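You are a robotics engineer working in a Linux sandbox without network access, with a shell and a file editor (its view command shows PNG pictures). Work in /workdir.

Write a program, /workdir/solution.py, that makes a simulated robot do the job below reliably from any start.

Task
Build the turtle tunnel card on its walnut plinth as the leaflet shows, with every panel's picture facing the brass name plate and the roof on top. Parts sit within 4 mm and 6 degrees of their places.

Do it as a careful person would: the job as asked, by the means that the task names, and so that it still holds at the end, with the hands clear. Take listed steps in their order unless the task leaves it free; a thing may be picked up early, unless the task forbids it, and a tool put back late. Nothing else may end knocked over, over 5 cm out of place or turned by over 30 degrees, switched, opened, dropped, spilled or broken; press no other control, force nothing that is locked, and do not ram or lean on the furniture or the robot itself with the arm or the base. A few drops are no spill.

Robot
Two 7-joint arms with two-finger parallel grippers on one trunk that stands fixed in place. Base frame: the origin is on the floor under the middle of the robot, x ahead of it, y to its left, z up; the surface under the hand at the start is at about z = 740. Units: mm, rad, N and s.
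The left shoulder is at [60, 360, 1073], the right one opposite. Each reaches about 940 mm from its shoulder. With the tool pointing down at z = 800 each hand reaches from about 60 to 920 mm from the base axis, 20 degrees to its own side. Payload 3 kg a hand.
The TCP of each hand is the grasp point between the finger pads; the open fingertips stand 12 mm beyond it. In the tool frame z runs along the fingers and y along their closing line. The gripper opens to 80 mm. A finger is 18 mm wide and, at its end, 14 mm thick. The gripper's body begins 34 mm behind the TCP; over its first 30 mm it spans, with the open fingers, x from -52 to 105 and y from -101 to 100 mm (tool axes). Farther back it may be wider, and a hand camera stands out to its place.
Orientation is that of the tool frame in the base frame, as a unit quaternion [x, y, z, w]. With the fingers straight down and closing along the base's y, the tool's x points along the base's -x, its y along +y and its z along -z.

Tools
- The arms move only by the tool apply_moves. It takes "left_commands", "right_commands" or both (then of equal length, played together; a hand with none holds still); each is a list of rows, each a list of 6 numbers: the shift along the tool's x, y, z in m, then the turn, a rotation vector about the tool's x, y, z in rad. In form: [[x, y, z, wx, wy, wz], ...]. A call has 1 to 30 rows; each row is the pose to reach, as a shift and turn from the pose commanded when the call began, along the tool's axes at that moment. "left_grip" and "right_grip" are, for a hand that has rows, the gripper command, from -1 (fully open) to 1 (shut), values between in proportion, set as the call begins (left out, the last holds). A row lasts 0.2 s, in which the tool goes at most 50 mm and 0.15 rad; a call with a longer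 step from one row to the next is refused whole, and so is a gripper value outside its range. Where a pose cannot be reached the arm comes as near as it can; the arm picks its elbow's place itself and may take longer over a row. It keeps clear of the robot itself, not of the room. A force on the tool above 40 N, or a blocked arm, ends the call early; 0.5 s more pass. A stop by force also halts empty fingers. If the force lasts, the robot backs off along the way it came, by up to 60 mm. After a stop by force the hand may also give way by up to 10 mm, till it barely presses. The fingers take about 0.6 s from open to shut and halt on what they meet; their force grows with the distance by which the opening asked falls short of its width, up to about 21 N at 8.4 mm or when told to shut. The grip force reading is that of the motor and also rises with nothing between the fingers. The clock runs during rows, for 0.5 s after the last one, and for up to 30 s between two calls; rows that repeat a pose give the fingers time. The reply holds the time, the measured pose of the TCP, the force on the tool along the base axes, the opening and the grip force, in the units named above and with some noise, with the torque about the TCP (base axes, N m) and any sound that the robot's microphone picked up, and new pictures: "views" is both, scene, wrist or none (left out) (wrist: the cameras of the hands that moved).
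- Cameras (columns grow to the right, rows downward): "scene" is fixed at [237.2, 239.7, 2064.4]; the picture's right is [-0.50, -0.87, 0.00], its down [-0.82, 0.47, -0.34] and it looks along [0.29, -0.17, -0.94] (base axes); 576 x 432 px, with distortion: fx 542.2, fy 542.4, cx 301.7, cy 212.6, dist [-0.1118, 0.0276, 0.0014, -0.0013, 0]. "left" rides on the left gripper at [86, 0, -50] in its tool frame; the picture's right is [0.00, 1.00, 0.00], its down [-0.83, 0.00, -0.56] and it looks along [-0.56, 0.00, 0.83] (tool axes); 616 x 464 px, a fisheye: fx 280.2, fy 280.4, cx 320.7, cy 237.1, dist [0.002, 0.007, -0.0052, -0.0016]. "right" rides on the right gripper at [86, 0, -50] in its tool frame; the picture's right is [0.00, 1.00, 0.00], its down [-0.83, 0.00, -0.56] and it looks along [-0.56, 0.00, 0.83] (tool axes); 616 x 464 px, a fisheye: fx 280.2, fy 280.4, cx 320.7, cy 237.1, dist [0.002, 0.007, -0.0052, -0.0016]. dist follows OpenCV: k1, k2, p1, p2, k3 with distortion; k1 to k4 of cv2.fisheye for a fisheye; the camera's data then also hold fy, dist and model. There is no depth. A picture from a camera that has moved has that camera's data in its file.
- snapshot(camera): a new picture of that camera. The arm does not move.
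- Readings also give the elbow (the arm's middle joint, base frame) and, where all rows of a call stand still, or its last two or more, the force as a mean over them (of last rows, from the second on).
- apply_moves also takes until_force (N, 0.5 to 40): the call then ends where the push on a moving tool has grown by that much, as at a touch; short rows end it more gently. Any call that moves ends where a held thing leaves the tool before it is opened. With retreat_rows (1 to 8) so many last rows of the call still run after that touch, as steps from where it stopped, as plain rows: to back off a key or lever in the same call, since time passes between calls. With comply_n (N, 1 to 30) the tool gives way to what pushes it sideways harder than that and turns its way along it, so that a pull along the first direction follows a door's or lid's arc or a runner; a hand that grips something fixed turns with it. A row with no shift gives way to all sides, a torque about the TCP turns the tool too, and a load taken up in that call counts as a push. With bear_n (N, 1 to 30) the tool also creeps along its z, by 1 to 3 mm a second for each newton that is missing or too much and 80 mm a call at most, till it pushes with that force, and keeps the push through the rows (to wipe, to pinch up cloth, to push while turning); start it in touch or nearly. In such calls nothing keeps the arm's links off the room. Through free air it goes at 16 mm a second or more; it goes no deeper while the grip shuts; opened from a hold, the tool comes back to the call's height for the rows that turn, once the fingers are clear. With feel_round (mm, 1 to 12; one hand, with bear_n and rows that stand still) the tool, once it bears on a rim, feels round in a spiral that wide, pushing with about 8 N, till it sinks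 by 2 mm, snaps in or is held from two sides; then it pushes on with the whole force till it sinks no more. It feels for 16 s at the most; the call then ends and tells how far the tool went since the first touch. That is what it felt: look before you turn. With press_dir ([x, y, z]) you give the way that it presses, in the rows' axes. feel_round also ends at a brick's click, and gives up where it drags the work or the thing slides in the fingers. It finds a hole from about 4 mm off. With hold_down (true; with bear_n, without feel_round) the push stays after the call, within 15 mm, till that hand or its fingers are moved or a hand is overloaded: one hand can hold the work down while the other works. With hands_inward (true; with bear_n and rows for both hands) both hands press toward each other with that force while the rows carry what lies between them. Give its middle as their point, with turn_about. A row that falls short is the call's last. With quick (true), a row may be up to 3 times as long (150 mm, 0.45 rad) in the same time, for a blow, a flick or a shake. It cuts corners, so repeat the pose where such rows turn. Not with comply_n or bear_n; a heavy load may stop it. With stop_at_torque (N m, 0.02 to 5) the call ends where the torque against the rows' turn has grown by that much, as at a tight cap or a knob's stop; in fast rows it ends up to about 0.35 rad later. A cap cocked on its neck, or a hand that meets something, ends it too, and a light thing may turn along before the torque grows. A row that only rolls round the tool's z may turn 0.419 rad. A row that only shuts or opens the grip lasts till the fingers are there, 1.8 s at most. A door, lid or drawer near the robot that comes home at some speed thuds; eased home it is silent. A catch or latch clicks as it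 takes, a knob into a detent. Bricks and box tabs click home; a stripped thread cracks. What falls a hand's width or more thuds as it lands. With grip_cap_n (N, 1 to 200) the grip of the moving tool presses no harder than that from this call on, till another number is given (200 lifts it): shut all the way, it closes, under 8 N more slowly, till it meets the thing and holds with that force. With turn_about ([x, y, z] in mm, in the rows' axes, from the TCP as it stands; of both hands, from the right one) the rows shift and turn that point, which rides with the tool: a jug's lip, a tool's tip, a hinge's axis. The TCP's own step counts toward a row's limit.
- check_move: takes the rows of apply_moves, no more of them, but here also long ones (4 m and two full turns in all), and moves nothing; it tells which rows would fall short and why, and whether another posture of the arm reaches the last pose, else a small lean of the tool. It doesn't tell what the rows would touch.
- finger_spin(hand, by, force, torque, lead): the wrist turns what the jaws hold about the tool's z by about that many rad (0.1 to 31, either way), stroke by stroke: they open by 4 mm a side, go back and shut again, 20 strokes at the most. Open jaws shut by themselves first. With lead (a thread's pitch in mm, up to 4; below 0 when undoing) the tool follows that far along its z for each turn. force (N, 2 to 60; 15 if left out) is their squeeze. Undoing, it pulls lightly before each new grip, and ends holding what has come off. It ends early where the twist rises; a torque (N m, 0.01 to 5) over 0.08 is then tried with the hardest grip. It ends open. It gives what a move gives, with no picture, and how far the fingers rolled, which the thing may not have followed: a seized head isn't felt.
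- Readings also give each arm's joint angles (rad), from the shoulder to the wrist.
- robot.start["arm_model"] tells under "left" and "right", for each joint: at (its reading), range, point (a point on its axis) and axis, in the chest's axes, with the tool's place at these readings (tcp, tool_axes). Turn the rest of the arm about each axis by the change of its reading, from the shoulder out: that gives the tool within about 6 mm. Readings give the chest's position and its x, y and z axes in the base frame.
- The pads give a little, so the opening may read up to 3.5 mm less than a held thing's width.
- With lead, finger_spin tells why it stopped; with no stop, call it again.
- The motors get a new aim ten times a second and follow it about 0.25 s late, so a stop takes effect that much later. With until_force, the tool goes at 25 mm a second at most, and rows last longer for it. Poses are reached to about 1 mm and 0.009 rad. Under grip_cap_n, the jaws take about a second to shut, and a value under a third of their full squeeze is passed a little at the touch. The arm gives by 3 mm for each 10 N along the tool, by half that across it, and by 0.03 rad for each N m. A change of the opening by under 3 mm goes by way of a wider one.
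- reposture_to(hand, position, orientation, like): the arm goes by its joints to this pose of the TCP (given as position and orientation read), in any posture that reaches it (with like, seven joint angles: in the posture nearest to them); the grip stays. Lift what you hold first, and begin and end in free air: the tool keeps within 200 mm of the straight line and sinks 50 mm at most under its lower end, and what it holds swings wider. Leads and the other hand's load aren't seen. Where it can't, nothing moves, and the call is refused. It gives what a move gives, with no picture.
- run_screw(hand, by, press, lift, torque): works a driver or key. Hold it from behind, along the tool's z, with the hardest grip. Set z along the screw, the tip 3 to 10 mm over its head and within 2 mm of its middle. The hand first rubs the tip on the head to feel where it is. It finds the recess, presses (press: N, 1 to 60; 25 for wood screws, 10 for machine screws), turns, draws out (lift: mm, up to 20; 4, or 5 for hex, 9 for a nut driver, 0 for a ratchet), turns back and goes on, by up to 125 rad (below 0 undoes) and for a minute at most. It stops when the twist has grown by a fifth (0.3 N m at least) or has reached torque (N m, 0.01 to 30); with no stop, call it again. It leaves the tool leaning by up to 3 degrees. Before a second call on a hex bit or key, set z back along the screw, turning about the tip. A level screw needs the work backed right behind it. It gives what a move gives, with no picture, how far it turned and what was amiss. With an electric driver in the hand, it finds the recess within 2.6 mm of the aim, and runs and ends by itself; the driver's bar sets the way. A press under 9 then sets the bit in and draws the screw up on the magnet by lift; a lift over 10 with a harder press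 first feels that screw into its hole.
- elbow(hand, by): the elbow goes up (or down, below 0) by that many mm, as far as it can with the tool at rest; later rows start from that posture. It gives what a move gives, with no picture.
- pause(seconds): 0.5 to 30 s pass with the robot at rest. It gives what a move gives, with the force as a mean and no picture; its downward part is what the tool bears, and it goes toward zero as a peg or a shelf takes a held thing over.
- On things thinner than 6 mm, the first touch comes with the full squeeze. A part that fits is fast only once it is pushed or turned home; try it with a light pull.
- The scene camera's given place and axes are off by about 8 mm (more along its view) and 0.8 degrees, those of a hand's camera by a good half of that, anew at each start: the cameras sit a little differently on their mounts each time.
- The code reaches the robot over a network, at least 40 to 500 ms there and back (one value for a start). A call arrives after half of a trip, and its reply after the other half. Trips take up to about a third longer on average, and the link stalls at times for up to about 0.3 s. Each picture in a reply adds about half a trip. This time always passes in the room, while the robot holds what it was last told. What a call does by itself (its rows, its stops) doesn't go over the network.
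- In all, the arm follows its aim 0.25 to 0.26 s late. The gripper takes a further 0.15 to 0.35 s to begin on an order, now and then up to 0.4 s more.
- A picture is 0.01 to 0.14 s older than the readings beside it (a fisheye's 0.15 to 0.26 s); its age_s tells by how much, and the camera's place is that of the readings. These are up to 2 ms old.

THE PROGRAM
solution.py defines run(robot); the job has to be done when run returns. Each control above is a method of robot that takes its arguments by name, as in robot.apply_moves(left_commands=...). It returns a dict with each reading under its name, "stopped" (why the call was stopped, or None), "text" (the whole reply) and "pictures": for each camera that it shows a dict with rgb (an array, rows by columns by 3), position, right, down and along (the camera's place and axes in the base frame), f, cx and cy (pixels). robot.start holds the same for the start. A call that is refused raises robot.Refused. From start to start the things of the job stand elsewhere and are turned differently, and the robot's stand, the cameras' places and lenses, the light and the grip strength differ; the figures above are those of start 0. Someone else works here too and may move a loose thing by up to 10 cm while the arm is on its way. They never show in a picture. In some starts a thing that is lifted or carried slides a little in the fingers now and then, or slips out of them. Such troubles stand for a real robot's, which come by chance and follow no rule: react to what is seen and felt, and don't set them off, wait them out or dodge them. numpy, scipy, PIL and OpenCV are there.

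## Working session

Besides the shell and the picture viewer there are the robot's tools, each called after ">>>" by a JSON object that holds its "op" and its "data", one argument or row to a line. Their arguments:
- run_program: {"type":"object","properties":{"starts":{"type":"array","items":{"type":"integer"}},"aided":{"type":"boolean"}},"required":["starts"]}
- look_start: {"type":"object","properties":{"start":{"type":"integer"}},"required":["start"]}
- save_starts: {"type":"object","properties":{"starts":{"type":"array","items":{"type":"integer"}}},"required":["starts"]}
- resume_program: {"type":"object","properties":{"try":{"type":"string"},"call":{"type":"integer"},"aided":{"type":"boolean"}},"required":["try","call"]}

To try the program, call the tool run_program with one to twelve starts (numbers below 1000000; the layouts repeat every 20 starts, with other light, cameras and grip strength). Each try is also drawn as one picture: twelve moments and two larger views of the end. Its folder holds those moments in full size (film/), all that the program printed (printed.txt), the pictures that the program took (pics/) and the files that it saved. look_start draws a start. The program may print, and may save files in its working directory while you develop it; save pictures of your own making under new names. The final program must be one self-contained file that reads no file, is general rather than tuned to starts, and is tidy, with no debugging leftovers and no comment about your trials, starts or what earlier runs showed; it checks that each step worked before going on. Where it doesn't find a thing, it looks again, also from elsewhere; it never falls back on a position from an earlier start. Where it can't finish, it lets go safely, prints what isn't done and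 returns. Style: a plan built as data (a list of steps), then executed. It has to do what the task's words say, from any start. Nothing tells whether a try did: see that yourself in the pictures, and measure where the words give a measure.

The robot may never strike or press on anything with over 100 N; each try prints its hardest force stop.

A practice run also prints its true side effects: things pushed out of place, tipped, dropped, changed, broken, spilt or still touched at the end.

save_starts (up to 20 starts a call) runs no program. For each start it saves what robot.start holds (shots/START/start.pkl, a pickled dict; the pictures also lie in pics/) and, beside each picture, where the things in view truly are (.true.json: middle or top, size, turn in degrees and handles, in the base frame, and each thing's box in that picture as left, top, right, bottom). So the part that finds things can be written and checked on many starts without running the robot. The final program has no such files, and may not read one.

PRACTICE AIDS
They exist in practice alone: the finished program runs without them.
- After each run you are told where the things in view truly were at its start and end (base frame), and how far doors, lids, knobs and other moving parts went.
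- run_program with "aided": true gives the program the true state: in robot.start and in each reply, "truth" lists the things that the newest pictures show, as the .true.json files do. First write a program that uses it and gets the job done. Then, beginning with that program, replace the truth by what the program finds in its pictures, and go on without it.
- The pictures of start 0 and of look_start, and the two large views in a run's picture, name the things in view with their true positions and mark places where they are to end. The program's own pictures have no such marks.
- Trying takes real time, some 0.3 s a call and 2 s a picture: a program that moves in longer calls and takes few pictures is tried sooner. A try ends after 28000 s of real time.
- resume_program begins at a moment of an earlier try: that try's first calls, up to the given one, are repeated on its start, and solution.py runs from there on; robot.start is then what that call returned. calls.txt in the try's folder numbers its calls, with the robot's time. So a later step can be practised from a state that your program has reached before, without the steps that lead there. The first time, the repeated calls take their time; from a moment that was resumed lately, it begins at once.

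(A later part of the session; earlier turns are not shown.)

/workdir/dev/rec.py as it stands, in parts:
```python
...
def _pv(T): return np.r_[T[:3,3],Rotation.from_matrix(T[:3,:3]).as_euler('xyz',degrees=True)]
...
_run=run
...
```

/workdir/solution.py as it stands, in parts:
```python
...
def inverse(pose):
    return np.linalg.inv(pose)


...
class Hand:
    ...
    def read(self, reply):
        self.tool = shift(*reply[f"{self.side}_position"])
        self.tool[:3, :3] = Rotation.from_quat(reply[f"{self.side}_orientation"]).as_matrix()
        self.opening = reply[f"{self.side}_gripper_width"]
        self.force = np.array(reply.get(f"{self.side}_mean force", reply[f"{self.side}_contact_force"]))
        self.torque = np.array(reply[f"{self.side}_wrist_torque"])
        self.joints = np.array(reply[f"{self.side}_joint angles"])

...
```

>>> {"op": "run_program", "data": {
  "starts": [12,16,9,18,14,20,21,22,23,24,25,26],
  "aided": true
}}

```text
start 12: the program crashed; ended at 4 s after 4 calls; force stops 0; side effects: none; picture: runs/013_start12/film.png
truly, at the start (base frame, mm): grooved side wall middle [672.0, 154.0, 805.0], turned -90.0 degrees; grooved side wall middle [672.0, -94.0, 805.0], turned 90.0 degrees; cream window panel middle [719.0, -202.0, 791.0], turned -90.0 degrees; pink coral panel middle [540.0, 262.0, 791.0], turned -90.0 degrees; green turtle panel middle [720.0, 262.0, 791.0], turned -90.0 degrees; teal wave panel middle [650.0, -202.0, 791.0], turned -90.0 degrees; blue bubble panel middle [630.0, 262.0, 791.0], turned -90.0 degrees; walnut roof middle [483.0, -250.0, 762.0], turned 18.0 degrees; walnut plinth middle [629.0, 30.0, 763.0], turned -90.0 degrees; tunnel card board middle [627.0, 30.0, 752.0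], turned -90.0 degrees; tunnel card leaflet middle [892.0, 30.0, 873.0], turned -90.0 degrees
truly, at the end (base frame, mm): grooved side wall middle [672.0, 154.0, 805.0], turned -90.0 degrees; grooved side wall middle [672.0, -94.0, 805.0], turned 90.0 degrees; cream window panel middle [719.0, -202.0, 791.0], turned -90.0 degrees; pink coral panel middle [540.0, 262.0, 791.0], turned -90.0 degrees; green turtle panel middle [720.0, 262.0, 791.0], turned -90.0 degrees; teal wave panel middle [650.0, -202.0, 791.0], turned -90.0 degrees; blue bubble panel middle [630.0, 262.0, 791.0], turned -90.0 degrees; walnut roof middle [483.0, -250.0, 762.0], turned 18.0 degrees; walnut plinth middle [629.0, 30.0, 763.0], turned -90.0 degrees; tunnel card board middle [627.0, 30.0, 752.0], turned -90.0 degrees
Traceback (most recent call last):
ValueError: not enough values to unpack (expected 2, got 0)

During handling of the above exception, another exception occurred:

Traceback (most recent call last):
  File "solution.py", line 1192, in run
    try: _run(_R[0])
         ~~~~^^^^^^^
  File "solution.py", line 1133, in run
    builder.build(PLAN)
    ~~~~~~~~~~~~~^^^^^^
  File "solution.py", line 1124, in build
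    self.bench.survey()
    ~~~~~~~~~~~~~~~~~^^
  File "solution.py", line 880, in survey
    overview = self.find_plinth()
  File "solution.py", line 854, in find_plinth
    results.append((settle(card, guesses, PLINTH.slack, [view], [card]), card.pose))
                    ~~~~~~^^^^^^^^^^^^^^^^^^^^^^^^^^^^^^^^^^^^^^^^^^^^^
  File "solution.py", line 1169, in settle
    print(f'   [{_R[0].n}] settle {thing.name[:10]:10s}',_rel(thing),f'sup {b:.2f}','moved',np.array(gap(guesses[0],thing.pose)))
                                                         ~~~~^^^^^^^
  File "solution.py", line 1146, in _rel
    return _pv(t.pose if t is p else inverse(p.pose)@t.pose)
                                     ~~~~~~~^^^^^^^^
  File "solution.py", line 46, in inverse
    return np.linalg.inv(pose)
           ~~~~~~~~~~~~~^^^^^^
numpy.linalg.LinAlgError: 0-dimensional array given. Array must be at least two-dimensional

start 16: the program crashed; ended at 3 s after 4 calls; force stops 0; side effects: none; picture: runs/013_start16/film.png
truly, at the start (base frame, mm): grooved side wall middle [722.0, 104.0, 805.0], turned -90.0 degrees; grooved side wall middle [722.0, -144.0, 805.0], turned 90.0 degrees; cream window panel middle [770.0, -252.0, 791.0], turned -90.0 degrees; pink coral panel middle [589.0, 212.0, 791.0], turned -90.0 degrees; green turtle panel middle [770.0, 212.0, 791.0], turned -90.0 degrees; teal wave panel middle [700.0, -252.0, 791.0], turned -90.0 degrees; blue bubble panel middle [680.0, 212.0, 791.0], turned -90.0 degrees; walnut roof middle [587.0, -310.0, 764.0], turned -161.0 degrees; walnut plinth middle [680.0, -20.0, 763.0], turned -90.0 degrees; tunnel card board middle [677.0, -20.0, 752.0], turned -90.0 degrees
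truly, at the end (base frame, mm): grooved side wall middle [722.0, 104.0, 805.0], turned -90.0 degrees; grooved side wall middle [722.0, -144.0, 805.0], turned 90.0 degrees; cream window panel middle [770.0, -252.0, 791.0], turned -90.0 degrees; pink coral panel middle [589.0, 212.0, 791.0], turned -90.0 degrees; green turtle panel middle [770.0, 212.0, 791.0], turned -90.0 degrees; teal wave panel middle [700.0, -252.0, 791.0], turned -90.0 degrees; blue bubble panel middle [680.0, 212.0, 791.0], turned -90.0 degrees; walnut roof middle [587.0, -310.0, 764.0], turned -161.0 degrees; walnut plinth middle [680.0, -20.0, 763.0], turned -90.0 degrees; tunnel card board middle [677.0, -20.0, 752.0], turned -90.0 degrees
Traceback (most recent call last):
ValueError: not enough values to unpack (expected 2, got 0)

During handling of the above exception, another exception occurred:

Traceback (most recent call last):
  File "solution.py", line 1192, in run
    try: _run(_R[0])
         ~~~~^^^^^^^
  File "solution.py", line 1133, in run
    builder.build(PLAN)
    ~~~~~~~~~~~~~^^^^^^
  File "solution.py", line 1124, in build
    self.bench.survey()
    ~~~~~~~~~~~~~~~~~^^
  File "solution.py", line 880, in survey
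    overview = self.find_plinth()
  File "solution.py", line 854, in find_plinth
    results.append((settle(card, guesses, PLINTH.slack, [view], [card]), card.pose))
                    ~~~~~~^^^^^^^^^^^^^^^^^^^^^^^^^^^^^^^^^^^^^^^^^^^^^
  File "solution.py", line 1169, in settle
    print(f'   [{_R[0].n}] settle {thing.name[:10]:10s}',_rel(thing),f'sup {b:.2f}','moved',np.array(gap(guesses[0],thing.pose)))
                                                         ~~~~^^^^^^^
  File "solution.py", line 1146, in _rel
    return _pv(t.pose if t is p else inverse(p.pose)@t.pose)
                                     ~~~~~~~^^^^^^^^
  File "solution.py", line 46, in inverse
    return np.linalg.inv(pose)
           ~~~~~~~~~~~~~^^^^^^
numpy.linalg.LinAlgError: 0-dimensional array given. Array must be at least two-dimensional

start 9: the program crashed; ended at 4 s after 4 calls; force stops 0; side effects: none; picture: runs/013_start9/film.png
truly, at the start (base frame, mm): grooved side wall middle [672.0, 154.0, 805.0], turned -90.0 degrees; grooved side wall middle [672.0, -94.0, 805.0], turned 90.0 degrees; cream window panel middle [719.0, -202.0, 791.0], turned -90.0 degrees; pink coral panel middle [540.0, 262.0, 791.0], turned -90.0 degrees; green turtle panel middle [720.0, 262.0, 791.0], turned -90.0 degrees; teal wave panel middle [650.0, -202.0, 791.0], turned -90.0 degrees; blue bubble panel middle [630.0, 262.0, 791.0], turned -90.0 degrees; walnut roof middle [522.0, -241.0, 764.0], turned -171.0 degrees; walnut plinth middle [629.0, 30.0, 763.0], turned -90.0 degrees; tunnel card board middle [627.0, 30.0, 752.0], turned -90.0 degrees; tunnel card leaflet middle [892.0, 30.0, 873.0], turned -90.0 degrees
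truly, at the end (base frame, mm): grooved side wall middle [672.0, 154.0, 805.0], turned -90.0 degrees; grooved side wall middle [672.0, -94.0, 805.0], turned 90.0 degrees; cream window panel middle [719.0, -202.0, 791.0], turned -90.0 degrees; pink coral panel middle [540.0, 262.0, 791.0], turned -90.0 degrees; green turtle panel middle [720.0, 262.0, 791.0], turned -90.0 degrees; teal wave panel middle [650.0, -202.0, 791.0], turned -90.0 degrees; blue bubble panel middle [630.0, 262.0, 791.0], turned -90.0 degrees; walnut roof middle [522.0, -241.0, 764.0], turned -171.0 degrees; walnut plinth middle [629.0, 30.0, 763.0], turned -90.0 degrees; tunnel card board middle [627.0, 30.0, 752.0], turned -90.0 degrees
Traceback (most recent call last):
ValueError: not enough values to unpack (expected 2, got 0)

During handling of the above exception, another exception occurred:

Traceback (most recent call last):
  File "solution.py", line 1192, in run
    try: _run(_R[0])
         ~~~~^^^^^^^
  File "solution.py", line 1133, in run
    builder.build(PLAN)
    ~~~~~~~~~~~~~^^^^^^
  File "solution.py", line 1124, in build
    self.bench.survey()
    ~~~~~~~~~~~~~~~~~^^
  File "solution.py", line 880, in survey
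    overview = self.find_plinth()
  File "solution.py", line 854, in find_plinth
    results.append((settle(card, guesses, PLINTH.slack, [view], [card]), card.pose))
                    ~~~~~~^^^^^^^^^^^^^^^^^^^^^^^^^^^^^^^^^^^^^^^^^^^^^
  File "solution.py", line 1169, in settle
    print(f'   [{_R[0].n}] settle {thing.name[:10]:10s}',_rel(thing),f'sup {b:.2f}','moved',np.array(gap(guesses[0],thing.pose)))
                                                         ~~~~^^^^^^^
  File "solution.py", line 1146, in _rel
    return _pv(t.pose if t is p else inverse(p.pose)@t.pose)
                                     ~~~~~~~^^^^^^^^
  File "solution.py", line 46, in inverse
    return np.linalg.inv(pose)
           ~~~~~~~~~~~~~^^^^^^
numpy.linalg.LinAlgError: 0-dimensional array given. Array must be at least two-dimensional

start 18: the program crashed; ended at 2 s after 4 calls; force stops 0; side effects: none; picture: runs/013_start18/film.png
truly, at the start (base frame, mm): grooved side wall middle [672.0, 154.0, 805.0], turned -90.0 degrees; grooved side wall middle [672.0, -94.0, 805.0], turned 90.0 degrees; cream window panel middle [720.0, -202.0, 791.0], turned -90.0 degrees; pink coral panel middle [539.0, 262.0, 791.0], turned -90.0 degrees; green turtle panel middle [720.0, 262.0, 791.0], turned -90.0 degrees; teal wave panel middle [650.0, -202.0, 791.0], turned -90.0 degrees; blue bubble panel middle [630.0, 262.0, 791.0], turned -90.0 degrees; walnut roof middle [523.0, -211.0, 764.0], turned 91.0 degrees; walnut plinth middle [629.0, 30.0, 763.0], turned -90.0 degrees; tunnel card board middle [627.0, 30.0, 752.0], turned -90.0 degrees
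truly, at the end (base frame, mm): grooved side wall middle [672.0, 154.0, 805.0], turned -90.0 degrees; grooved side wall middle [672.0, -94.0, 805.0], turned 90.0 degrees; cream window panel middle [720.0, -202.0, 791.0], turned -90.0 degrees; pink coral panel middle [539.0, 262.0, 791.0], turned -90.0 degrees; green turtle panel middle [720.0, 262.0, 791.0], turned -90.0 degrees; teal wave panel middle [650.0, -202.0, 791.0], turned -90.0 degrees; blue bubble panel middle [630.0, 262.0, 791.0], turned -90.0 degrees; walnut roof middle [523.0, -211.0, 764.0], turned 91.0 degrees; walnut plinth middle [629.0, 30.0, 763.0], turned -90.0 degrees; tunnel card board middle [627.0, 30.0, 752.0], turned -90.0 degrees
Traceback (most recent call last):
ValueError: not enough values to unpack (expected 2, got 0)

During handling of the above exception, another exception occurred:

Traceback (most recent call last):
  File "solution.py", line 1192, in run
    try: _run(_R[0])
         ~~~~^^^^^^^
  File "solution.py", line 1133, in run
    builder.build(PLAN)
    ~~~~~~~~~~~~~^^^^^^
  File "solution.py", line 1124, in build
    self.bench.survey()
    ~~~~~~~~~~~~~~~~~^^
  File "solution.py", line 880, in survey
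    overview = self.find_plinth()
  File "solution.py", line 854, in find_plinth
    results.append((settle(card, guesses, PLINTH.slack, [view], [card]), card.pose))
                    ~~~~~~^^^^^^^^^^^^^^^^^^^^^^^^^^^^^^^^^^^^^^^^^^^^^
  File "solution.py", line 1169, in settle
    print(f'   [{_R[0].n}] settle {thing.name[:10]:10s}',_rel(thing),f'sup {b:.2f}','moved',np.array(gap(guesses[0],thing.pose)))
                                                         ~~~~^^^^^^^
  File "solution.py", line 1146, in _rel
    return _pv(t.pose if t is p else inverse(p.pose)@t.pose)
                                     ~~~~~~~^^^^^^^^
  File "solution.py", line 46, in inverse
    return np.linalg.inv(pose)
           ~~~~~~~~~~~~~^^^^^^
numpy.linalg.LinAlgError: 0-dimensional array given. Array must be at least two-dimensional

start 14: the program crashed; ended at 5 s after 4 calls; force stops 0; side effects: none; picture: runs/013_start14/film.png
truly, at the start (base frame, mm): grooved side wall middle [722.0, 104.0, 805.0], turned -90.0 degrees; grooved side wall middle [722.0, -144.0, 805.0], turned 90.0 degrees; cream window panel middle [770.0, -252.0, 791.0], turned -90.0 degrees; pink coral panel middle [589.0, 212.0, 791.0], turned -90.0 degrees; green turtle panel middle [770.0, 212.0, 791.0], turned -90.0 degrees; teal wave panel middle [700.0, -252.0, 791.0], turned -90.0 degrees; blue bubble panel middle [680.0, 212.0, 791.0], turned -90.0 degrees; walnut roof middle [564.0, -213.0, 764.0], turned -21.0 degrees; walnut plinth middle [680.0, -20.0, 763.0], turned -90.0 degrees; tunnel card board middle [677.0, -20.0, 752.0], turned -90.0 degrees; tunnel card leaflet middle [942.0, -20.0, 873.0], turned -90.0 degrees
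truly, at the end (base frame, mm): grooved side wall middle [722.0, 104.0, 805.0], turned -90.0 degrees; grooved side wall middle [722.0, -144.0, 805.0], turned 90.0 degrees; cream window panel middle [770.0, -252.0, 791.0], turned -90.0 degrees; pink coral panel middle [589.0, 212.0, 791.0], turned -90.0 degrees; green turtle panel middle [770.0, 212.0, 791.0], turned -90.0 degrees; teal wave panel middle [700.0, -252.0, 791.0], turned -90.0 degrees; blue bubble panel middle [680.0, 212.0, 791.0], turned -90.0 degrees; walnut roof middle [564.0, -213.0, 764.0], turned -21.0 degrees; walnut plinth middle [680.0, -20.0, 763.0], turned -90.0 degrees; tunnel card board middle [677.0, -20.0, 752.0], turned -90.0 degrees
Traceback (most recent call last):
ValueError: not enough values to unpack (expected 2, got 0)

During handling of the above exception, another exception occurred:

Traceback (most recent call last):
  File "solution.py", line 1192, in run
    try: _run(_R[0])
         ~~~~^^^^^^^
  File "solution.py", line 1133, in run
    builder.build(PLAN)
    ~~~~~~~~~~~~~^^^^^^
  File "solution.py", line 1124, in build
    self.bench.survey()
    ~~~~~~~~~~~~~~~~~^^
  File "solution.py", line 880, in survey
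    overview = self.find_plinth()
  File "solution.py", line 854, in find_plinth
    results.append((settle(card, guesses, PLINTH.slack, [view], [card]), card.pose))
                    ~~~~~~^^^^^^^^^^^^^^^^^^^^^^^^^^^^^^^^^^^^^^^^^^^^^
  File "solution.py", line 1169, in settle
    print(f'   [{_R[0].n}] settle {thing.name[:10]:10s}',_rel(thing),f'sup {b:.2f}','moved',np.array(gap(guesses[0],thing.pose)))
                                                         ~~~~^^^^^^^
  File "solution.py", line 1146, in _rel
    return _pv(t.pose if t is p else inverse(p.pose)@t.pose)
                                     ~~~~~~~^^^^^^^^
  File "solution.py", line 46, in inverse
    return np.linalg.inv(pose)
           ~~~~~~~~~~~~~^^^^^^
numpy.linalg.LinAlgError: 0-dimensional array given. Array must be at least two-dimensional

start 20: the program crashed; ended at 4 s after 4 calls; force stops 0; side effects: none; picture: runs/013_start20/film.png
truly, at the start (base frame, mm): grooved side wall middle [672.0, 154.0, 805.0], turned -90.0 degrees; grooved side wall middle [672.0, -94.0, 805.0], turned 90.0 degrees; cream window panel middle [719.0, -202.0, 791.0], turned -90.0 degrees; pink coral panel middle [540.0, 262.0, 791.0], turned -90.0 degrees; green turtle panel middle [720.0, 262.0, 791.0], turned -90.0 degrees; teal wave panel middle [650.0, -202.0, 791.0], turned -90.0 degrees; blue bubble panel middle [630.0, 262.0, 791.0], turned -90.0 degrees; walnut roof middle [519.0, -270.0, 764.0], turned -101.0 degrees; walnut plinth middle [629.0, 30.0, 763.0], turned -90.0 degrees; tunnel card board middle [627.0, 30.0, 752.0], turned -90.0 degrees
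truly, at the end (base frame, mm): grooved side wall middle [672.0, 154.0, 805.0], turned -90.0 degrees; grooved side wall middle [672.0, -94.0, 805.0], turned 90.0 degrees; cream window panel middle [719.0, -202.0, 791.0], turned -90.0 degrees; pink coral panel middle [540.0, 262.0, 791.0], turned -90.0 degrees; green turtle panel middle [720.0, 262.0, 791.0], turned -90.0 degrees; teal wave panel middle [650.0, -202.0, 791.0], turned -90.0 degrees; blue bubble panel middle [630.0, 262.0, 791.0], turned -90.0 degrees; walnut roof middle [519.0, -270.0, 764.0], turned -101.0 degrees; walnut plinth middle [629.0, 30.0, 763.0], turned -90.0 degrees; tunnel card board middle [627.0, 30.0, 752.0], turned -90.0 degrees
Traceback (most recent call last):
ValueError: not enough values to unpack (expected 2, got 0)

During handling of the above exception, another exception occurred:

Traceback (most recent call last):
  File "solution.py", line 1192, in run
    try: _run(_R[0])
         ~~~~^^^^^^^
  File "solution.py", line 1133, in run
    builder.build(PLAN)
    ~~~~~~~~~~~~~^^^^^^
  File "solution.py", line 1124, in build
    self.bench.survey()
    ~~~~~~~~~~~~~~~~~^^
  File "solution.py", line 880, in survey
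    overview = self.find_plinth()
  File "solution.py", line 854, in find_plinth
    results.append((settle(card, guesses, PLINTH.slack, [view], [card]), card.pose))
                    ~~~~~~^^^^^^^^^^^^^^^^^^^^^^^^^^^^^^^^^^^^^^^^^^^^^
  File "solution.py", line 1169, in settle
    print(f'   [{_R[0].n}] settle {thing.name[:10]:10s}',_rel(thing),f'sup {b:.2f}','moved',np.array(gap(guesses[0],thing.pose)))
                                                         ~~~~^^^^^^^
  File "solution.py", line 1146, in _rel
    return _pv(t.pose if t is p else inverse(p.pose)@t.pose)
                                     ~~~~~~~^^^^^^^^
  File "solution.py", line 46, in inverse
    return np.linalg.inv(pose)
           ~~~~~~~~~~~~~^^^^^^
numpy.linalg.LinAlgError: 0-dimensional array given. Array must be at least two-dimensional

start 21: the program crashed; ended at 5 s after 4 calls; force stops 0; side effects: none; picture: runs/013_start21/film.png
truly, at the start (base frame, mm): grooved side wall middle [672.0, 204.0, 805.0], turned -90.0 degrees; grooved side wall middle [672.0, -44.0, 805.0], turned 90.0 degrees; cream window panel middle [720.0, -152.0, 791.0], turned -90.0 degrees; pink coral panel middle [539.0, 312.0, 791.0], turned -90.0 degrees; green turtle panel middle [720.0, 312.0, 791.0], turned -90.0 degrees; teal wave panel middle [650.0, -152.0, 791.0], turned -90.0 degrees; blue bubble panel middle [630.0, 312.0, 791.0], turned -90.0 degrees; walnut roof middle [458.0, -32.0, 761.0], turned 162.0 degrees; walnut plinth middle [629.0, 80.0, 763.0], turned -90.0 degrees; tunnel card board middle [627.0, 80.0, 752.0], turned -90.0 degrees
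truly, at the end (base frame, mm): grooved side wall middle [672.0, 204.0, 805.0], turned -90.0 degrees; grooved side wall middle [672.0, -44.0, 805.0], turned 90.0 degrees; cream window panel middle [720.0, -152.0, 791.0], turned -90.0 degrees; pink coral panel middle [539.0, 312.0, 791.0], turned -90.0 degrees; green turtle panel middle [720.0, 312.0, 791.0], turned -90.0 degrees; teal wave panel middle [650.0, -152.0, 791.0], turned -90.0 degrees; blue bubble panel middle [630.0, 312.0, 791.0], turned -90.0 degrees; walnut roof middle [458.0, -32.0, 761.0], turned 162.0 degrees; walnut plinth middle [629.0, 80.0, 763.0], turned -90.0 degrees; tunnel card board middle [627.0, 80.0, 752.0], turned -90.0 degrees; tunnel card leaflet middle [892.0, 80.0, 873.0], turned -90.0 degrees
Traceback (most recent call last):
ValueError: not enough values to unpack (expected 2, got 0)

During handling of the above exception, another exception occurred:

Traceback (most recent call last):
  File "solution.py", line 1192, in run
    try: _run(_R[0])
         ~~~~^^^^^^^
  File "solution.py", line 1133, in run
    builder.build(PLAN)
    ~~~~~~~~~~~~~^^^^^^
  File "solution.py", line 1124, in build
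    self.bench.survey()
    ~~~~~~~~~~~~~~~~~^^
  File "solution.py", line 880, in survey
    overview = self.find_plinth()
  File "solution.py", line 854, in find_plinth
    results.append((settle(card, guesses, PLINTH.slack, [view], [card]), card.pose))
                    ~~~~~~^^^^^^^^^^^^^^^^^^^^^^^^^^^^^^^^^^^^^^^^^^^^^
  File "solution.py", line 1169, in settle
    print(f'   [{_R[0].n}] settle {thing.name[:10]:10s}',_rel(thing),f'sup {b:.2f}','moved',np.array(gap(guesses[0],thing.pose)))
                                                         ~~~~^^^^^^^
  File "solution.py", line 1146, in _rel
    return _pv(t.pose if t is p else inverse(p.pose)@t.pose)
                                     ~~~~~~~^^^^^^^^
  File "solution.py", line 46, in inverse
    return np.linalg.inv(pose)
           ~~~~~~~~~~~~~^^^^^^
numpy.linalg.LinAlgError: 0-dimensional array given. Array must be at least two-dimensional

start 22: the program crashed; ended at 3 s after 4 calls; force stops 0; side effects: none; picture: runs/013_start22/film.png
truly, at the start (base frame, mm): grooved side wall middle [672.0, 154.0, 805.0], turned -90.0 degrees; grooved side wall middle [672.0, -94.0, 805.0], turned 90.0 degrees; cream window panel middle [720.0, -202.0, 791.0], turned -90.0 degrees; pink coral panel middle [539.0, 262.0, 791.0], turned -90.0 degrees; green turtle panel middle [720.0, 262.0, 791.0], turned -90.0 degrees; teal wave panel middle [650.0, -202.0, 791.0], turned -90.0 degrees; blue bubble panel middle [630.0, 262.0, 791.0], turned -90.0 degrees; walnut roof middle [540.0, -233.0, 764.0], turned 8.0 degrees; walnut plinth middle [629.0, 30.0, 763.0], turned -90.0 degrees; tunnel card board middle [627.0, 30.0, 752.0], turned -90.0 degrees; tunnel card leaflet middle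 [892.0, 30.0, 873.0], turned -90.0 degrees
truly, at the end (base frame, mm): grooved side wall middle [672.0, 154.0, 805.0], turned -90.0 degrees; grooved side wall middle [672.0, -94.0, 805.0], turned 90.0 degrees; cream window panel middle [720.0, -202.0, 791.0], turned -90.0 degrees; pink coral panel middle [539.0, 262.0, 791.0], turned -90.0 degrees; green turtle panel middle [720.0, 262.0, 791.0], turned -90.0 degrees; teal wave panel middle [650.0, -202.0, 791.0], turned -90.0 degrees; blue bubble panel middle [630.0, 262.0, 791.0], turned -90.0 degrees; walnut roof middle [540.0, -233.0, 764.0], turned 8.0 degrees; walnut plinth middle [629.0, 30.0, 763.0], turned -90.0 degrees; tunnel card board middle [627.0, 30.0, 752.0], turned -90.0 degrees
Traceback (most recent call last):
ValueError: not enough values to unpack (expected 2, got 0)

During handling of the above exception, another exception occurred:

Traceback (most recent call last):
  File "solution.py", line 1192, in run
    try: _run(_R[0])
         ~~~~^^^^^^^
  File "solution.py", line 1133, in run
    builder.build(PLAN)
    ~~~~~~~~~~~~~^^^^^^
  File "solution.py", line 1124, in build
    self.bench.survey()
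    ~~~~~~~~~~~~~~~~~^^
  File "solution.py", line 880, in survey
    overview = self.find_plinth()
  File "solution.py", line 854, in find_plinth
    results.append((settle(card, guesses, PLINTH.slack, [view], [card]), card.pose))
                    ~~~~~~^^^^^^^^^^^^^^^^^^^^^^^^^^^^^^^^^^^^^^^^^^^^^
  File "solution.py", line 1169, in settle
    print(f'   [{_R[0].n}] settle {thing.name[:10]:10s}',_rel(thing),f'sup {b:.2f}','moved',np.array(gap(guesses[0],thing.pose)))
                                                         ~~~~^^^^^^^
  File "solution.py", line 1146, in _rel
    return _pv(t.pose if t is p else inverse(p.pose)@t.pose)
                                     ~~~~~~~^^^^^^^^
  File "solution.py", line 46, in inverse
    return np.linalg.inv(pose)
           ~~~~~~~~~~~~~^^^^^^
numpy.linalg.LinAlgError: 0-dimensional array given. Array must be at least two-dimensional

start 23: the program crashed; ended at 5 s after 4 calls; force stops 0; side effects: none; picture: runs/013_start23/film.png
truly, at the start (base frame, mm): grooved side wall middle [722.0, 254.0, 805.0], turned -90.0 degrees; grooved side wall middle [722.0, 6.0, 805.0], turned 90.0 degrees; cream window panel middle [769.0, -102.0, 791.0], turned -90.0 degrees; pink coral panel middle [590.0, 362.0, 791.0], turned -90.0 degrees; green turtle panel middle [770.0, 362.0, 791.0], turned -90.0 degrees; teal wave panel middle [700.0, -102.0, 791.0], turned -90.0 degrees; blue bubble panel middle [680.0, 362.0, 791.0], turned -90.0 degrees; walnut roof middle [541.0, -117.0, 763.0], turned -4.0 degrees; walnut plinth middle [679.0, 130.0, 763.0], turned -90.0 degrees; tunnel card board middle [677.0, 130.0, 752.0], turned -90.0 degrees
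truly, at the end (base frame, mm): grooved side wall middle [722.0, 254.0, 805.0], turned -90.0 degrees; grooved side wall middle [722.0, 6.0, 805.0], turned 90.0 degrees; cream window panel middle [769.0, -102.0, 791.0], turned -90.0 degrees; pink coral panel middle [590.0, 362.0, 791.0], turned -90.0 degrees; green turtle panel middle [770.0, 362.0, 791.0], turned -90.0 degrees; teal wave panel middle [700.0, -102.0, 791.0], turned -90.0 degrees; blue bubble panel middle [680.0, 362.0, 791.0], turned -90.0 degrees; walnut roof middle [541.0, -117.0, 763.0], turned -4.0 degrees; walnut plinth middle [679.0, 130.0, 763.0], turned -90.0 degrees; tunnel card board middle [677.0, 130.0, 752.0], turned -90.0 degrees
Traceback (most recent call last):
ValueError: not enough values to unpack (expected 2, got 0)

During handling of the above exception, another exception occurred:

Traceback (most recent call last):
  File "solution.py", line 1192, in run
    try: _run(_R[0])
         ~~~~^^^^^^^
  File "solution.py", line 1133, in run
    builder.build(PLAN)
    ~~~~~~~~~~~~~^^^^^^
  File "solution.py", line 1124, in build
    self.bench.survey()
    ~~~~~~~~~~~~~~~~~^^
  File "solution.py", line 880, in survey
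    overview = self.find_plinth()
  File "solution.py", line 854, in find_plinth
    results.append((settle(card, guesses, PLINTH.slack, [view], [card]), card.pose))
                    ~~~~~~^^^^^^^^^^^^^^^^^^^^^^^^^^^^^^^^^^^^^^^^^^^^^
  File "solution.py", line 1169, in settle
    print(f'   [{_R[0].n}] settle {thing.name[:10]:10s}',_rel(thing),f'sup {b:.2f}','moved',np.array(gap(guesses[0],thing.pose)))
                                                         ~~~~^^^^^^^
  File "solution.py", line 1146, in _rel
    return _pv(t.pose if t is p else inverse(p.pose)@t.pose)
                                     ~~~~~~~^^^^^^^^
  File "solution.py", line 46, in inverse
    return np.linalg.inv(pose)
           ~~~~~~~~~~~~~^^^^^^
numpy.linalg.LinAlgError: 0-dimensional array given. Array must be at least two-dimensional

start 24: the program crashed; ended at 3 s after 4 calls; force stops 0; side effects: none; picture: runs/013_start24/film.png
truly, at the start (base frame, mm): grooved side wall middle [672.0, 154.0, 805.0], turned -90.0 degrees; grooved side wall middle [672.0, -94.0, 805.0], turned 90.0 degrees; cream window panel middle [720.0, -202.0, 791.0], turned -90.0 degrees; pink coral panel middle [539.0, 262.0, 791.0], turned -90.0 degrees; green turtle panel middle [720.0, 262.0, 791.0], turned -90.0 degrees; teal wave panel middle [650.0, -202.0, 791.0], turned -90.0 degrees; blue bubble panel middle [630.0, 262.0, 791.0], turned -90.0 degrees; walnut roof middle [500.0, -156.0, 764.0], turned -75.0 degrees; walnut plinth middle [629.0, 30.0, 763.0], turned -90.0 degrees; tunnel card board middle [627.0, 30.0, 752.0], turned -90.0 degrees
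truly, at the end (base frame, mm): grooved side wall middle [672.0, 154.0, 805.0], turned -90.0 degrees; grooved side wall middle [672.0, -94.0, 805.0], turned 90.0 degrees; cream window panel middle [720.0, -202.0, 791.0], turned -90.0 degrees; pink coral panel middle [539.0, 262.0, 791.0], turned -90.0 degrees; green turtle panel middle [720.0, 262.0, 791.0], turned -90.0 degrees; teal wave panel middle [650.0, -202.0, 791.0], turned -90.0 degrees; blue bubble panel middle [630.0, 262.0, 791.0], turned -90.0 degrees; walnut roof middle [500.0, -156.0, 764.0], turned -75.0 degrees; walnut plinth middle [629.0, 30.0, 763.0], turned -90.0 degrees; tunnel card board middle [627.0, 30.0, 752.0], turned -90.0 degrees
Traceback (most recent call last):
ValueError: not enough values to unpack (expected 2, got 0)

During handling of the above exception, another exception occurred:

Traceback (most recent call last):
  File "solution.py", line 1192, in run
    try: _run(_R[0])
         ~~~~^^^^^^^
  File "solution.py", line 1133, in run
    builder.build(PLAN)
    ~~~~~~~~~~~~~^^^^^^
  File "solution.py", line 1124, in build
    self.bench.survey()
    ~~~~~~~~~~~~~~~~~^^
  File "solution.py", line 880, in survey
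    overview = self.find_plinth()
  File "solution.py", line 854, in find_plinth
    results.append((settle(card, guesses, PLINTH.slack, [view], [card]), card.pose))
                    ~~~~~~^^^^^^^^^^^^^^^^^^^^^^^^^^^^^^^^^^^^^^^^^^^^^
  File "solution.py", line 1169, in settle
    print(f'   [{_R[0].n}] settle {thing.name[:10]:10s}',_rel(thing),f'sup {b:.2f}','moved',np.array(gap(guesses[0],thing.pose)))
                                                         ~~~~^^^^^^^
  File "solution.py", line 1146, in _rel
    return _pv(t.pose if t is p else inverse(p.pose)@t.pose)
                                     ~~~~~~~^^^^^^^^
  File "solution.py", line 46, in inverse
    return np.linalg.inv(pose)
           ~~~~~~~~~~~~~^^^^^^
numpy.linalg.LinAlgError: 0-dimensional array given. Array must be at least two-dimensional

start 25: the program crashed; ended at 5 s after 4 calls; force stops 0; side effects: none; picture: runs/013_start25/film.png
truly, at the start (base frame, mm): grooved side wall middle [672.0, 154.0, 805.0], turned -90.0 degrees; grooved side wall middle [672.0, -94.0, 805.0], turned 90.0 degrees; cream window panel middle [720.0, -202.0, 791.0], turned -90.0 degrees; pink coral panel middle [539.0, 262.0, 791.0], turned -90.0 degrees; green turtle panel middle [720.0, 262.0, 791.0], turned -90.0 degrees; teal wave panel middle [650.0, -202.0, 791.0], turned -90.0 degrees; blue bubble panel middle [630.0, 262.0, 791.0], turned -90.0 degrees; walnut roof middle [475.0, -139.0, 761.0], turned 95.0 degrees; walnut plinth middle [629.0, 30.0, 763.0], turned -90.0 degrees; tunnel card board middle [627.0, 30.0, 752.0], turned -90.0 degrees; tunnel card leaflet middle [892.0, 30.0, 873.0], turned -90.0 degrees
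truly, at the end (base frame, mm): grooved side wall middle [672.0, 154.0, 805.0], turned -90.0 degrees; grooved side wall middle [672.0, -94.0, 805.0], turned 90.0 degrees; cream window panel middle [720.0, -202.0, 791.0], turned -90.0 degrees; pink coral panel middle [539.0, 262.0, 791.0], turned -90.0 degrees; green turtle panel middle [720.0, 262.0, 791.0], turned -90.0 degrees; teal wave panel middle [650.0, -202.0, 791.0], turned -90.0 degrees; blue bubble panel middle [630.0, 262.0, 791.0], turned -90.0 degrees; walnut roof middle [475.0, -139.0, 761.0], turned 95.0 degrees; walnut plinth middle [629.0, 30.0, 763.0], turned -90.0 degrees; tunnel card board middle [627.0, 30.0, 752.0], turned -90.0 degrees
Traceback (most recent call last):
ValueError: not enough values to unpack (expected 2, got 0)

During handling of the above exception, another exception occurred:

Traceback (most recent call last):
  File "solution.py", line 1192, in run
    try: _run(_R[0])
         ~~~~^^^^^^^
  File "solution.py", line 1133, in run
    builder.build(PLAN)
    ~~~~~~~~~~~~~^^^^^^
  File "solution.py", line 1124, in build
    self.bench.survey()
    ~~~~~~~~~~~~~~~~~^^
  File "solution.py", line 880, in survey
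    overview = self.find_plinth()
  File "solution.py", line 854, in find_plinth
    results.append((settle(card, guesses, PLINTH.slack, [view], [card]), card.pose))
                    ~~~~~~^^^^^^^^^^^^^^^^^^^^^^^^^^^^^^^^^^^^^^^^^^^^^
  File "solution.py", line 1169, in settle
    print(f'   [{_R[0].n}] settle {thing.name[:10]:10s}',_rel(thing),f'sup {b:.2f}','moved',np.array(gap(guesses[0],thing.pose)))
                                                         ~~~~^^^^^^^
  File "solution.py", line 1146, in _rel
    return _pv(t.pose if t is p else inverse(p.pose)@t.pose)
                                     ~~~~~~~^^^^^^^^
  File "solution.py", line 46, in inverse
    return np.linalg.inv(pose)
           ~~~~~~~~~~~~~^^^^^^
numpy.linalg.LinAlgError: 0-dimensional array given. Array must be at least two-dimensional

start 26: the program crashed; ended at 3 s after 4 calls; force stops 0; side effects: none; picture: runs/013_start26/film.png
truly, at the start (base frame, mm): grooved side wall middle [672.0, 154.0, 805.0], turned -90.0 degrees; grooved side wall middle [672.0, -94.0, 805.0], turned 90.0 degrees; cream window panel middle [720.0, -202.0, 791.0], turned -90.0 degrees; pink coral panel middle [539.0, 262.0, 791.0], turned -90.0 degrees; green turtle panel middle [720.0, 262.0, 791.0], turned -90.0 degrees; teal wave panel middle [650.0, -202.0, 791.0], turned -90.0 degrees; blue bubble panel middle [630.0, 262.0, 791.0], turned -90.0 degrees; walnut roof middle [514.0, -170.0, 764.0], turned -41.0 degrees; walnut plinth middle [629.0, 30.0, 763.0], turned -90.0 degrees; tunnel card board middle [627.0, 30.0, 752.0], turned -90.0 degrees; tunnel card leaflet middle [892.0, 30.0, 873.0], turned -90.0 degrees
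truly, at the end (base frame, mm): grooved side wall middle [672.0, 154.0, 805.0], turned -90.0 degrees; grooved side wall middle [672.0, -94.0, 805.0], turned 90.0 degrees; cream window panel middle [720.0, -202.0, 791.0], turned -90.0 degrees; pink coral panel middle [539.0, 262.0, 791.0], turned -90.0 degrees; green turtle panel middle [720.0, 262.0, 791.0], turned -90.0 degrees; teal wave panel middle [650.0, -202.0, 791.0], turned -90.0 degrees; blue bubble panel middle [630.0, 262.0, 791.0], turned -90.0 degrees; walnut roof middle [514.0, -170.0, 764.0], turned -41.0 degrees; walnut plinth middle [629.0, 30.0, 763.0], turned -90.0 degrees; tunnel card board middle [627.0, 30.0, 752.0], turned -90.0 degrees
Traceback (most recent call last):
ValueError: not enough values to unpack (expected 2, got 0)

During handling of the above exception, another exception occurred:

Traceback (most recent call last):
  File "solution.py", line 1192, in run
    try: _run(_R[0])
         ~~~~^^^^^^^
  File "solution.py", line 1133, in run
    builder.build(PLAN)
    ~~~~~~~~~~~~~^^^^^^
  File "solution.py", line 1124, in build
    self.bench.survey()
    ~~~~~~~~~~~~~~~~~^^
  File "solution.py", line 880, in survey
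    overview = self.find_plinth()
  File "solution.py", line 854, in find_plinth
    results.append((settle(card, guesses, PLINTH.slack, [view], [card]), card.pose))
                    ~~~~~~^^^^^^^^^^^^^^^^^^^^^^^^^^^^^^^^^^^^^^^^^^^^^
  File "solution.py", line 1169, in settle
    print(f'   [{_R[0].n}] settle {thing.name[:10]:10s}',_rel(thing),f'sup {b:.2f}','moved',np.array(gap(guesses[0],thing.pose)))
                                                         ~~~~^^^^^^^
  File "solution.py", line 1146, in _rel
    return _pv(t.pose if t is p else inverse(p.pose)@t.pose)
                                     ~~~~~~~^^^^^^^^
  File "solution.py", line 46, in inverse
    return np.linalg.inv(pose)
           ~~~~~~~~~~~~~^^^^^^
numpy.linalg.LinAlgError: 0-dimensional array given. Array must be at least two-dimensional
```

```bash
cd /workdir; rm -rf runs/013_*; python3 - <<'E'
p='/workdir/dev/rec.py'; s=open(p).read()
s=s.replace("_pv(t.pose if t is p else inverse(p.pose)@t.pose)","_pv(t.pose if t is p or p.pose is None or t.name=='card' else inverse(p.pose)@t.pose)")
s=s.replace("""    try: _run(_R[0])
""","""    try: _run(_R[0])
    except Exception as e:
        import traceback; print(traceback.format_exc()); print('Stopped CRASH',repr(e)[:100])
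""")
open(p,'w').write(s)
E
cat src/*.py dev/rec.py > solution.py; python3 -c "import solution"
```

```text
(no output)
```

>>> {"op": "run_program", "data": {
  "starts": [12],
  "aided": true
}}

```text
start 12: the program ran to its end; ended at 466 s after 295 calls; force stops 0; side effects: none; picture: runs/014_start12/film.png
truly, at the start (base frame, mm): grooved side wall middle [672.0, 154.0, 805.0], turned -90.0 degrees; grooved side wall middle [672.0, -94.0, 805.0], turned 90.0 degrees; cream window panel middle [719.0, -202.0, 791.0], turned -90.0 degrees; pink coral panel middle [540.0, 262.0, 791.0], turned -90.0 degrees; green turtle panel middle [720.0, 262.0, 791.0], turned -90.0 degrees; teal wave panel middle [650.0, -202.0, 791.0], turned -90.0 degrees; blue bubble panel middle [630.0, 262.0, 791.0], turned -90.0 degrees; walnut roof middle [483.0, -250.0, 762.0], turned 18.0 degrees; walnut plinth middle [629.0, 30.0, 763.0], turned -90.0 degrees; tunnel card board middle [627.0, 30.0, 752.0], turned -90.0 degrees; tunnel card leaflet middle [892.0, 30.0, 873.0], turned -90.0 degrees
truly, at the end (base frame, mm): grooved side wall middle [637.0, 87.0, 813.0], turned -90.0 degrees; grooved side wall middle [637.0, -26.0, 813.0], turned 90.0 degrees; cream window panel middle [601.0, 30.0, 815.0], turned -90.0 degrees; pink coral panel middle [619.0, 30.0, 815.0], turned -90.0 degrees; green turtle panel middle [638.0, 31.0, 815.0], turned -90.0 degrees; teal wave panel middle [655.0, 29.0, 815.0], turned -90.0 degrees; walnut roof middle [637.0, 31.0, 871.0], turned 90.0 degrees
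[240] TROUBLE a move was stopped: stopped in row 2 (right hand): the held thing left the tool; the commanded p
```

```bash
cd /workdir; ls; wc -l src/*.py dev/*.py; ls runs | tail -30
```

```text
dev
pics
runs
shots
solution.py
src
start0
truth.py
    84 src/a_geometry.py
   136 src/b_shapes.py
   166 src/c_vision.py
    64 src/d_search.py
   195 src/e_motion.py
    71 src/f_plan.py
   420 src/g_builder.py
  1104 dev/_all.py
    48 dev/base.py
    39 dev/common.py
    24 dev/ex1.py
    17 dev/ex2.py
    15 dev/ex3.py
    13 dev/ex4.py
    12 dev/fit1.py
    11 dev/fit2.py
    12 dev/mont.py
    62 dev/rec.py
    28 dev/show.py
    12 dev/sumry.py
    25 dev/t1.py
    54 dev/t10.py
    17 dev/t11.py
     8 dev/t12.py
    19 dev/t13.py
    16 dev/t14.py
     6 dev/t2.py
    23 dev/t3.py
    25 dev/t4.py
    46 dev/t5.py
    13 dev/t6.py
    12 dev/t7.py
    35 dev/t8.py
    19 dev/t9.py
   110 dev/vis.py
  2961 total
009_start15
009_start2
009_start3
010_start1
010_start13
010_start14
010_start15
010_start2
010_start3
010_start4
010_start5
010_start6
010_start7
010_start8
010_start9
011_start15
011_start3
012_start10
012_start11
012_start12
012_start13
012_start14
012_start16
012_start17
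012_start18
012_start19
012_start3
012_start6
012_start9
014_start12
```

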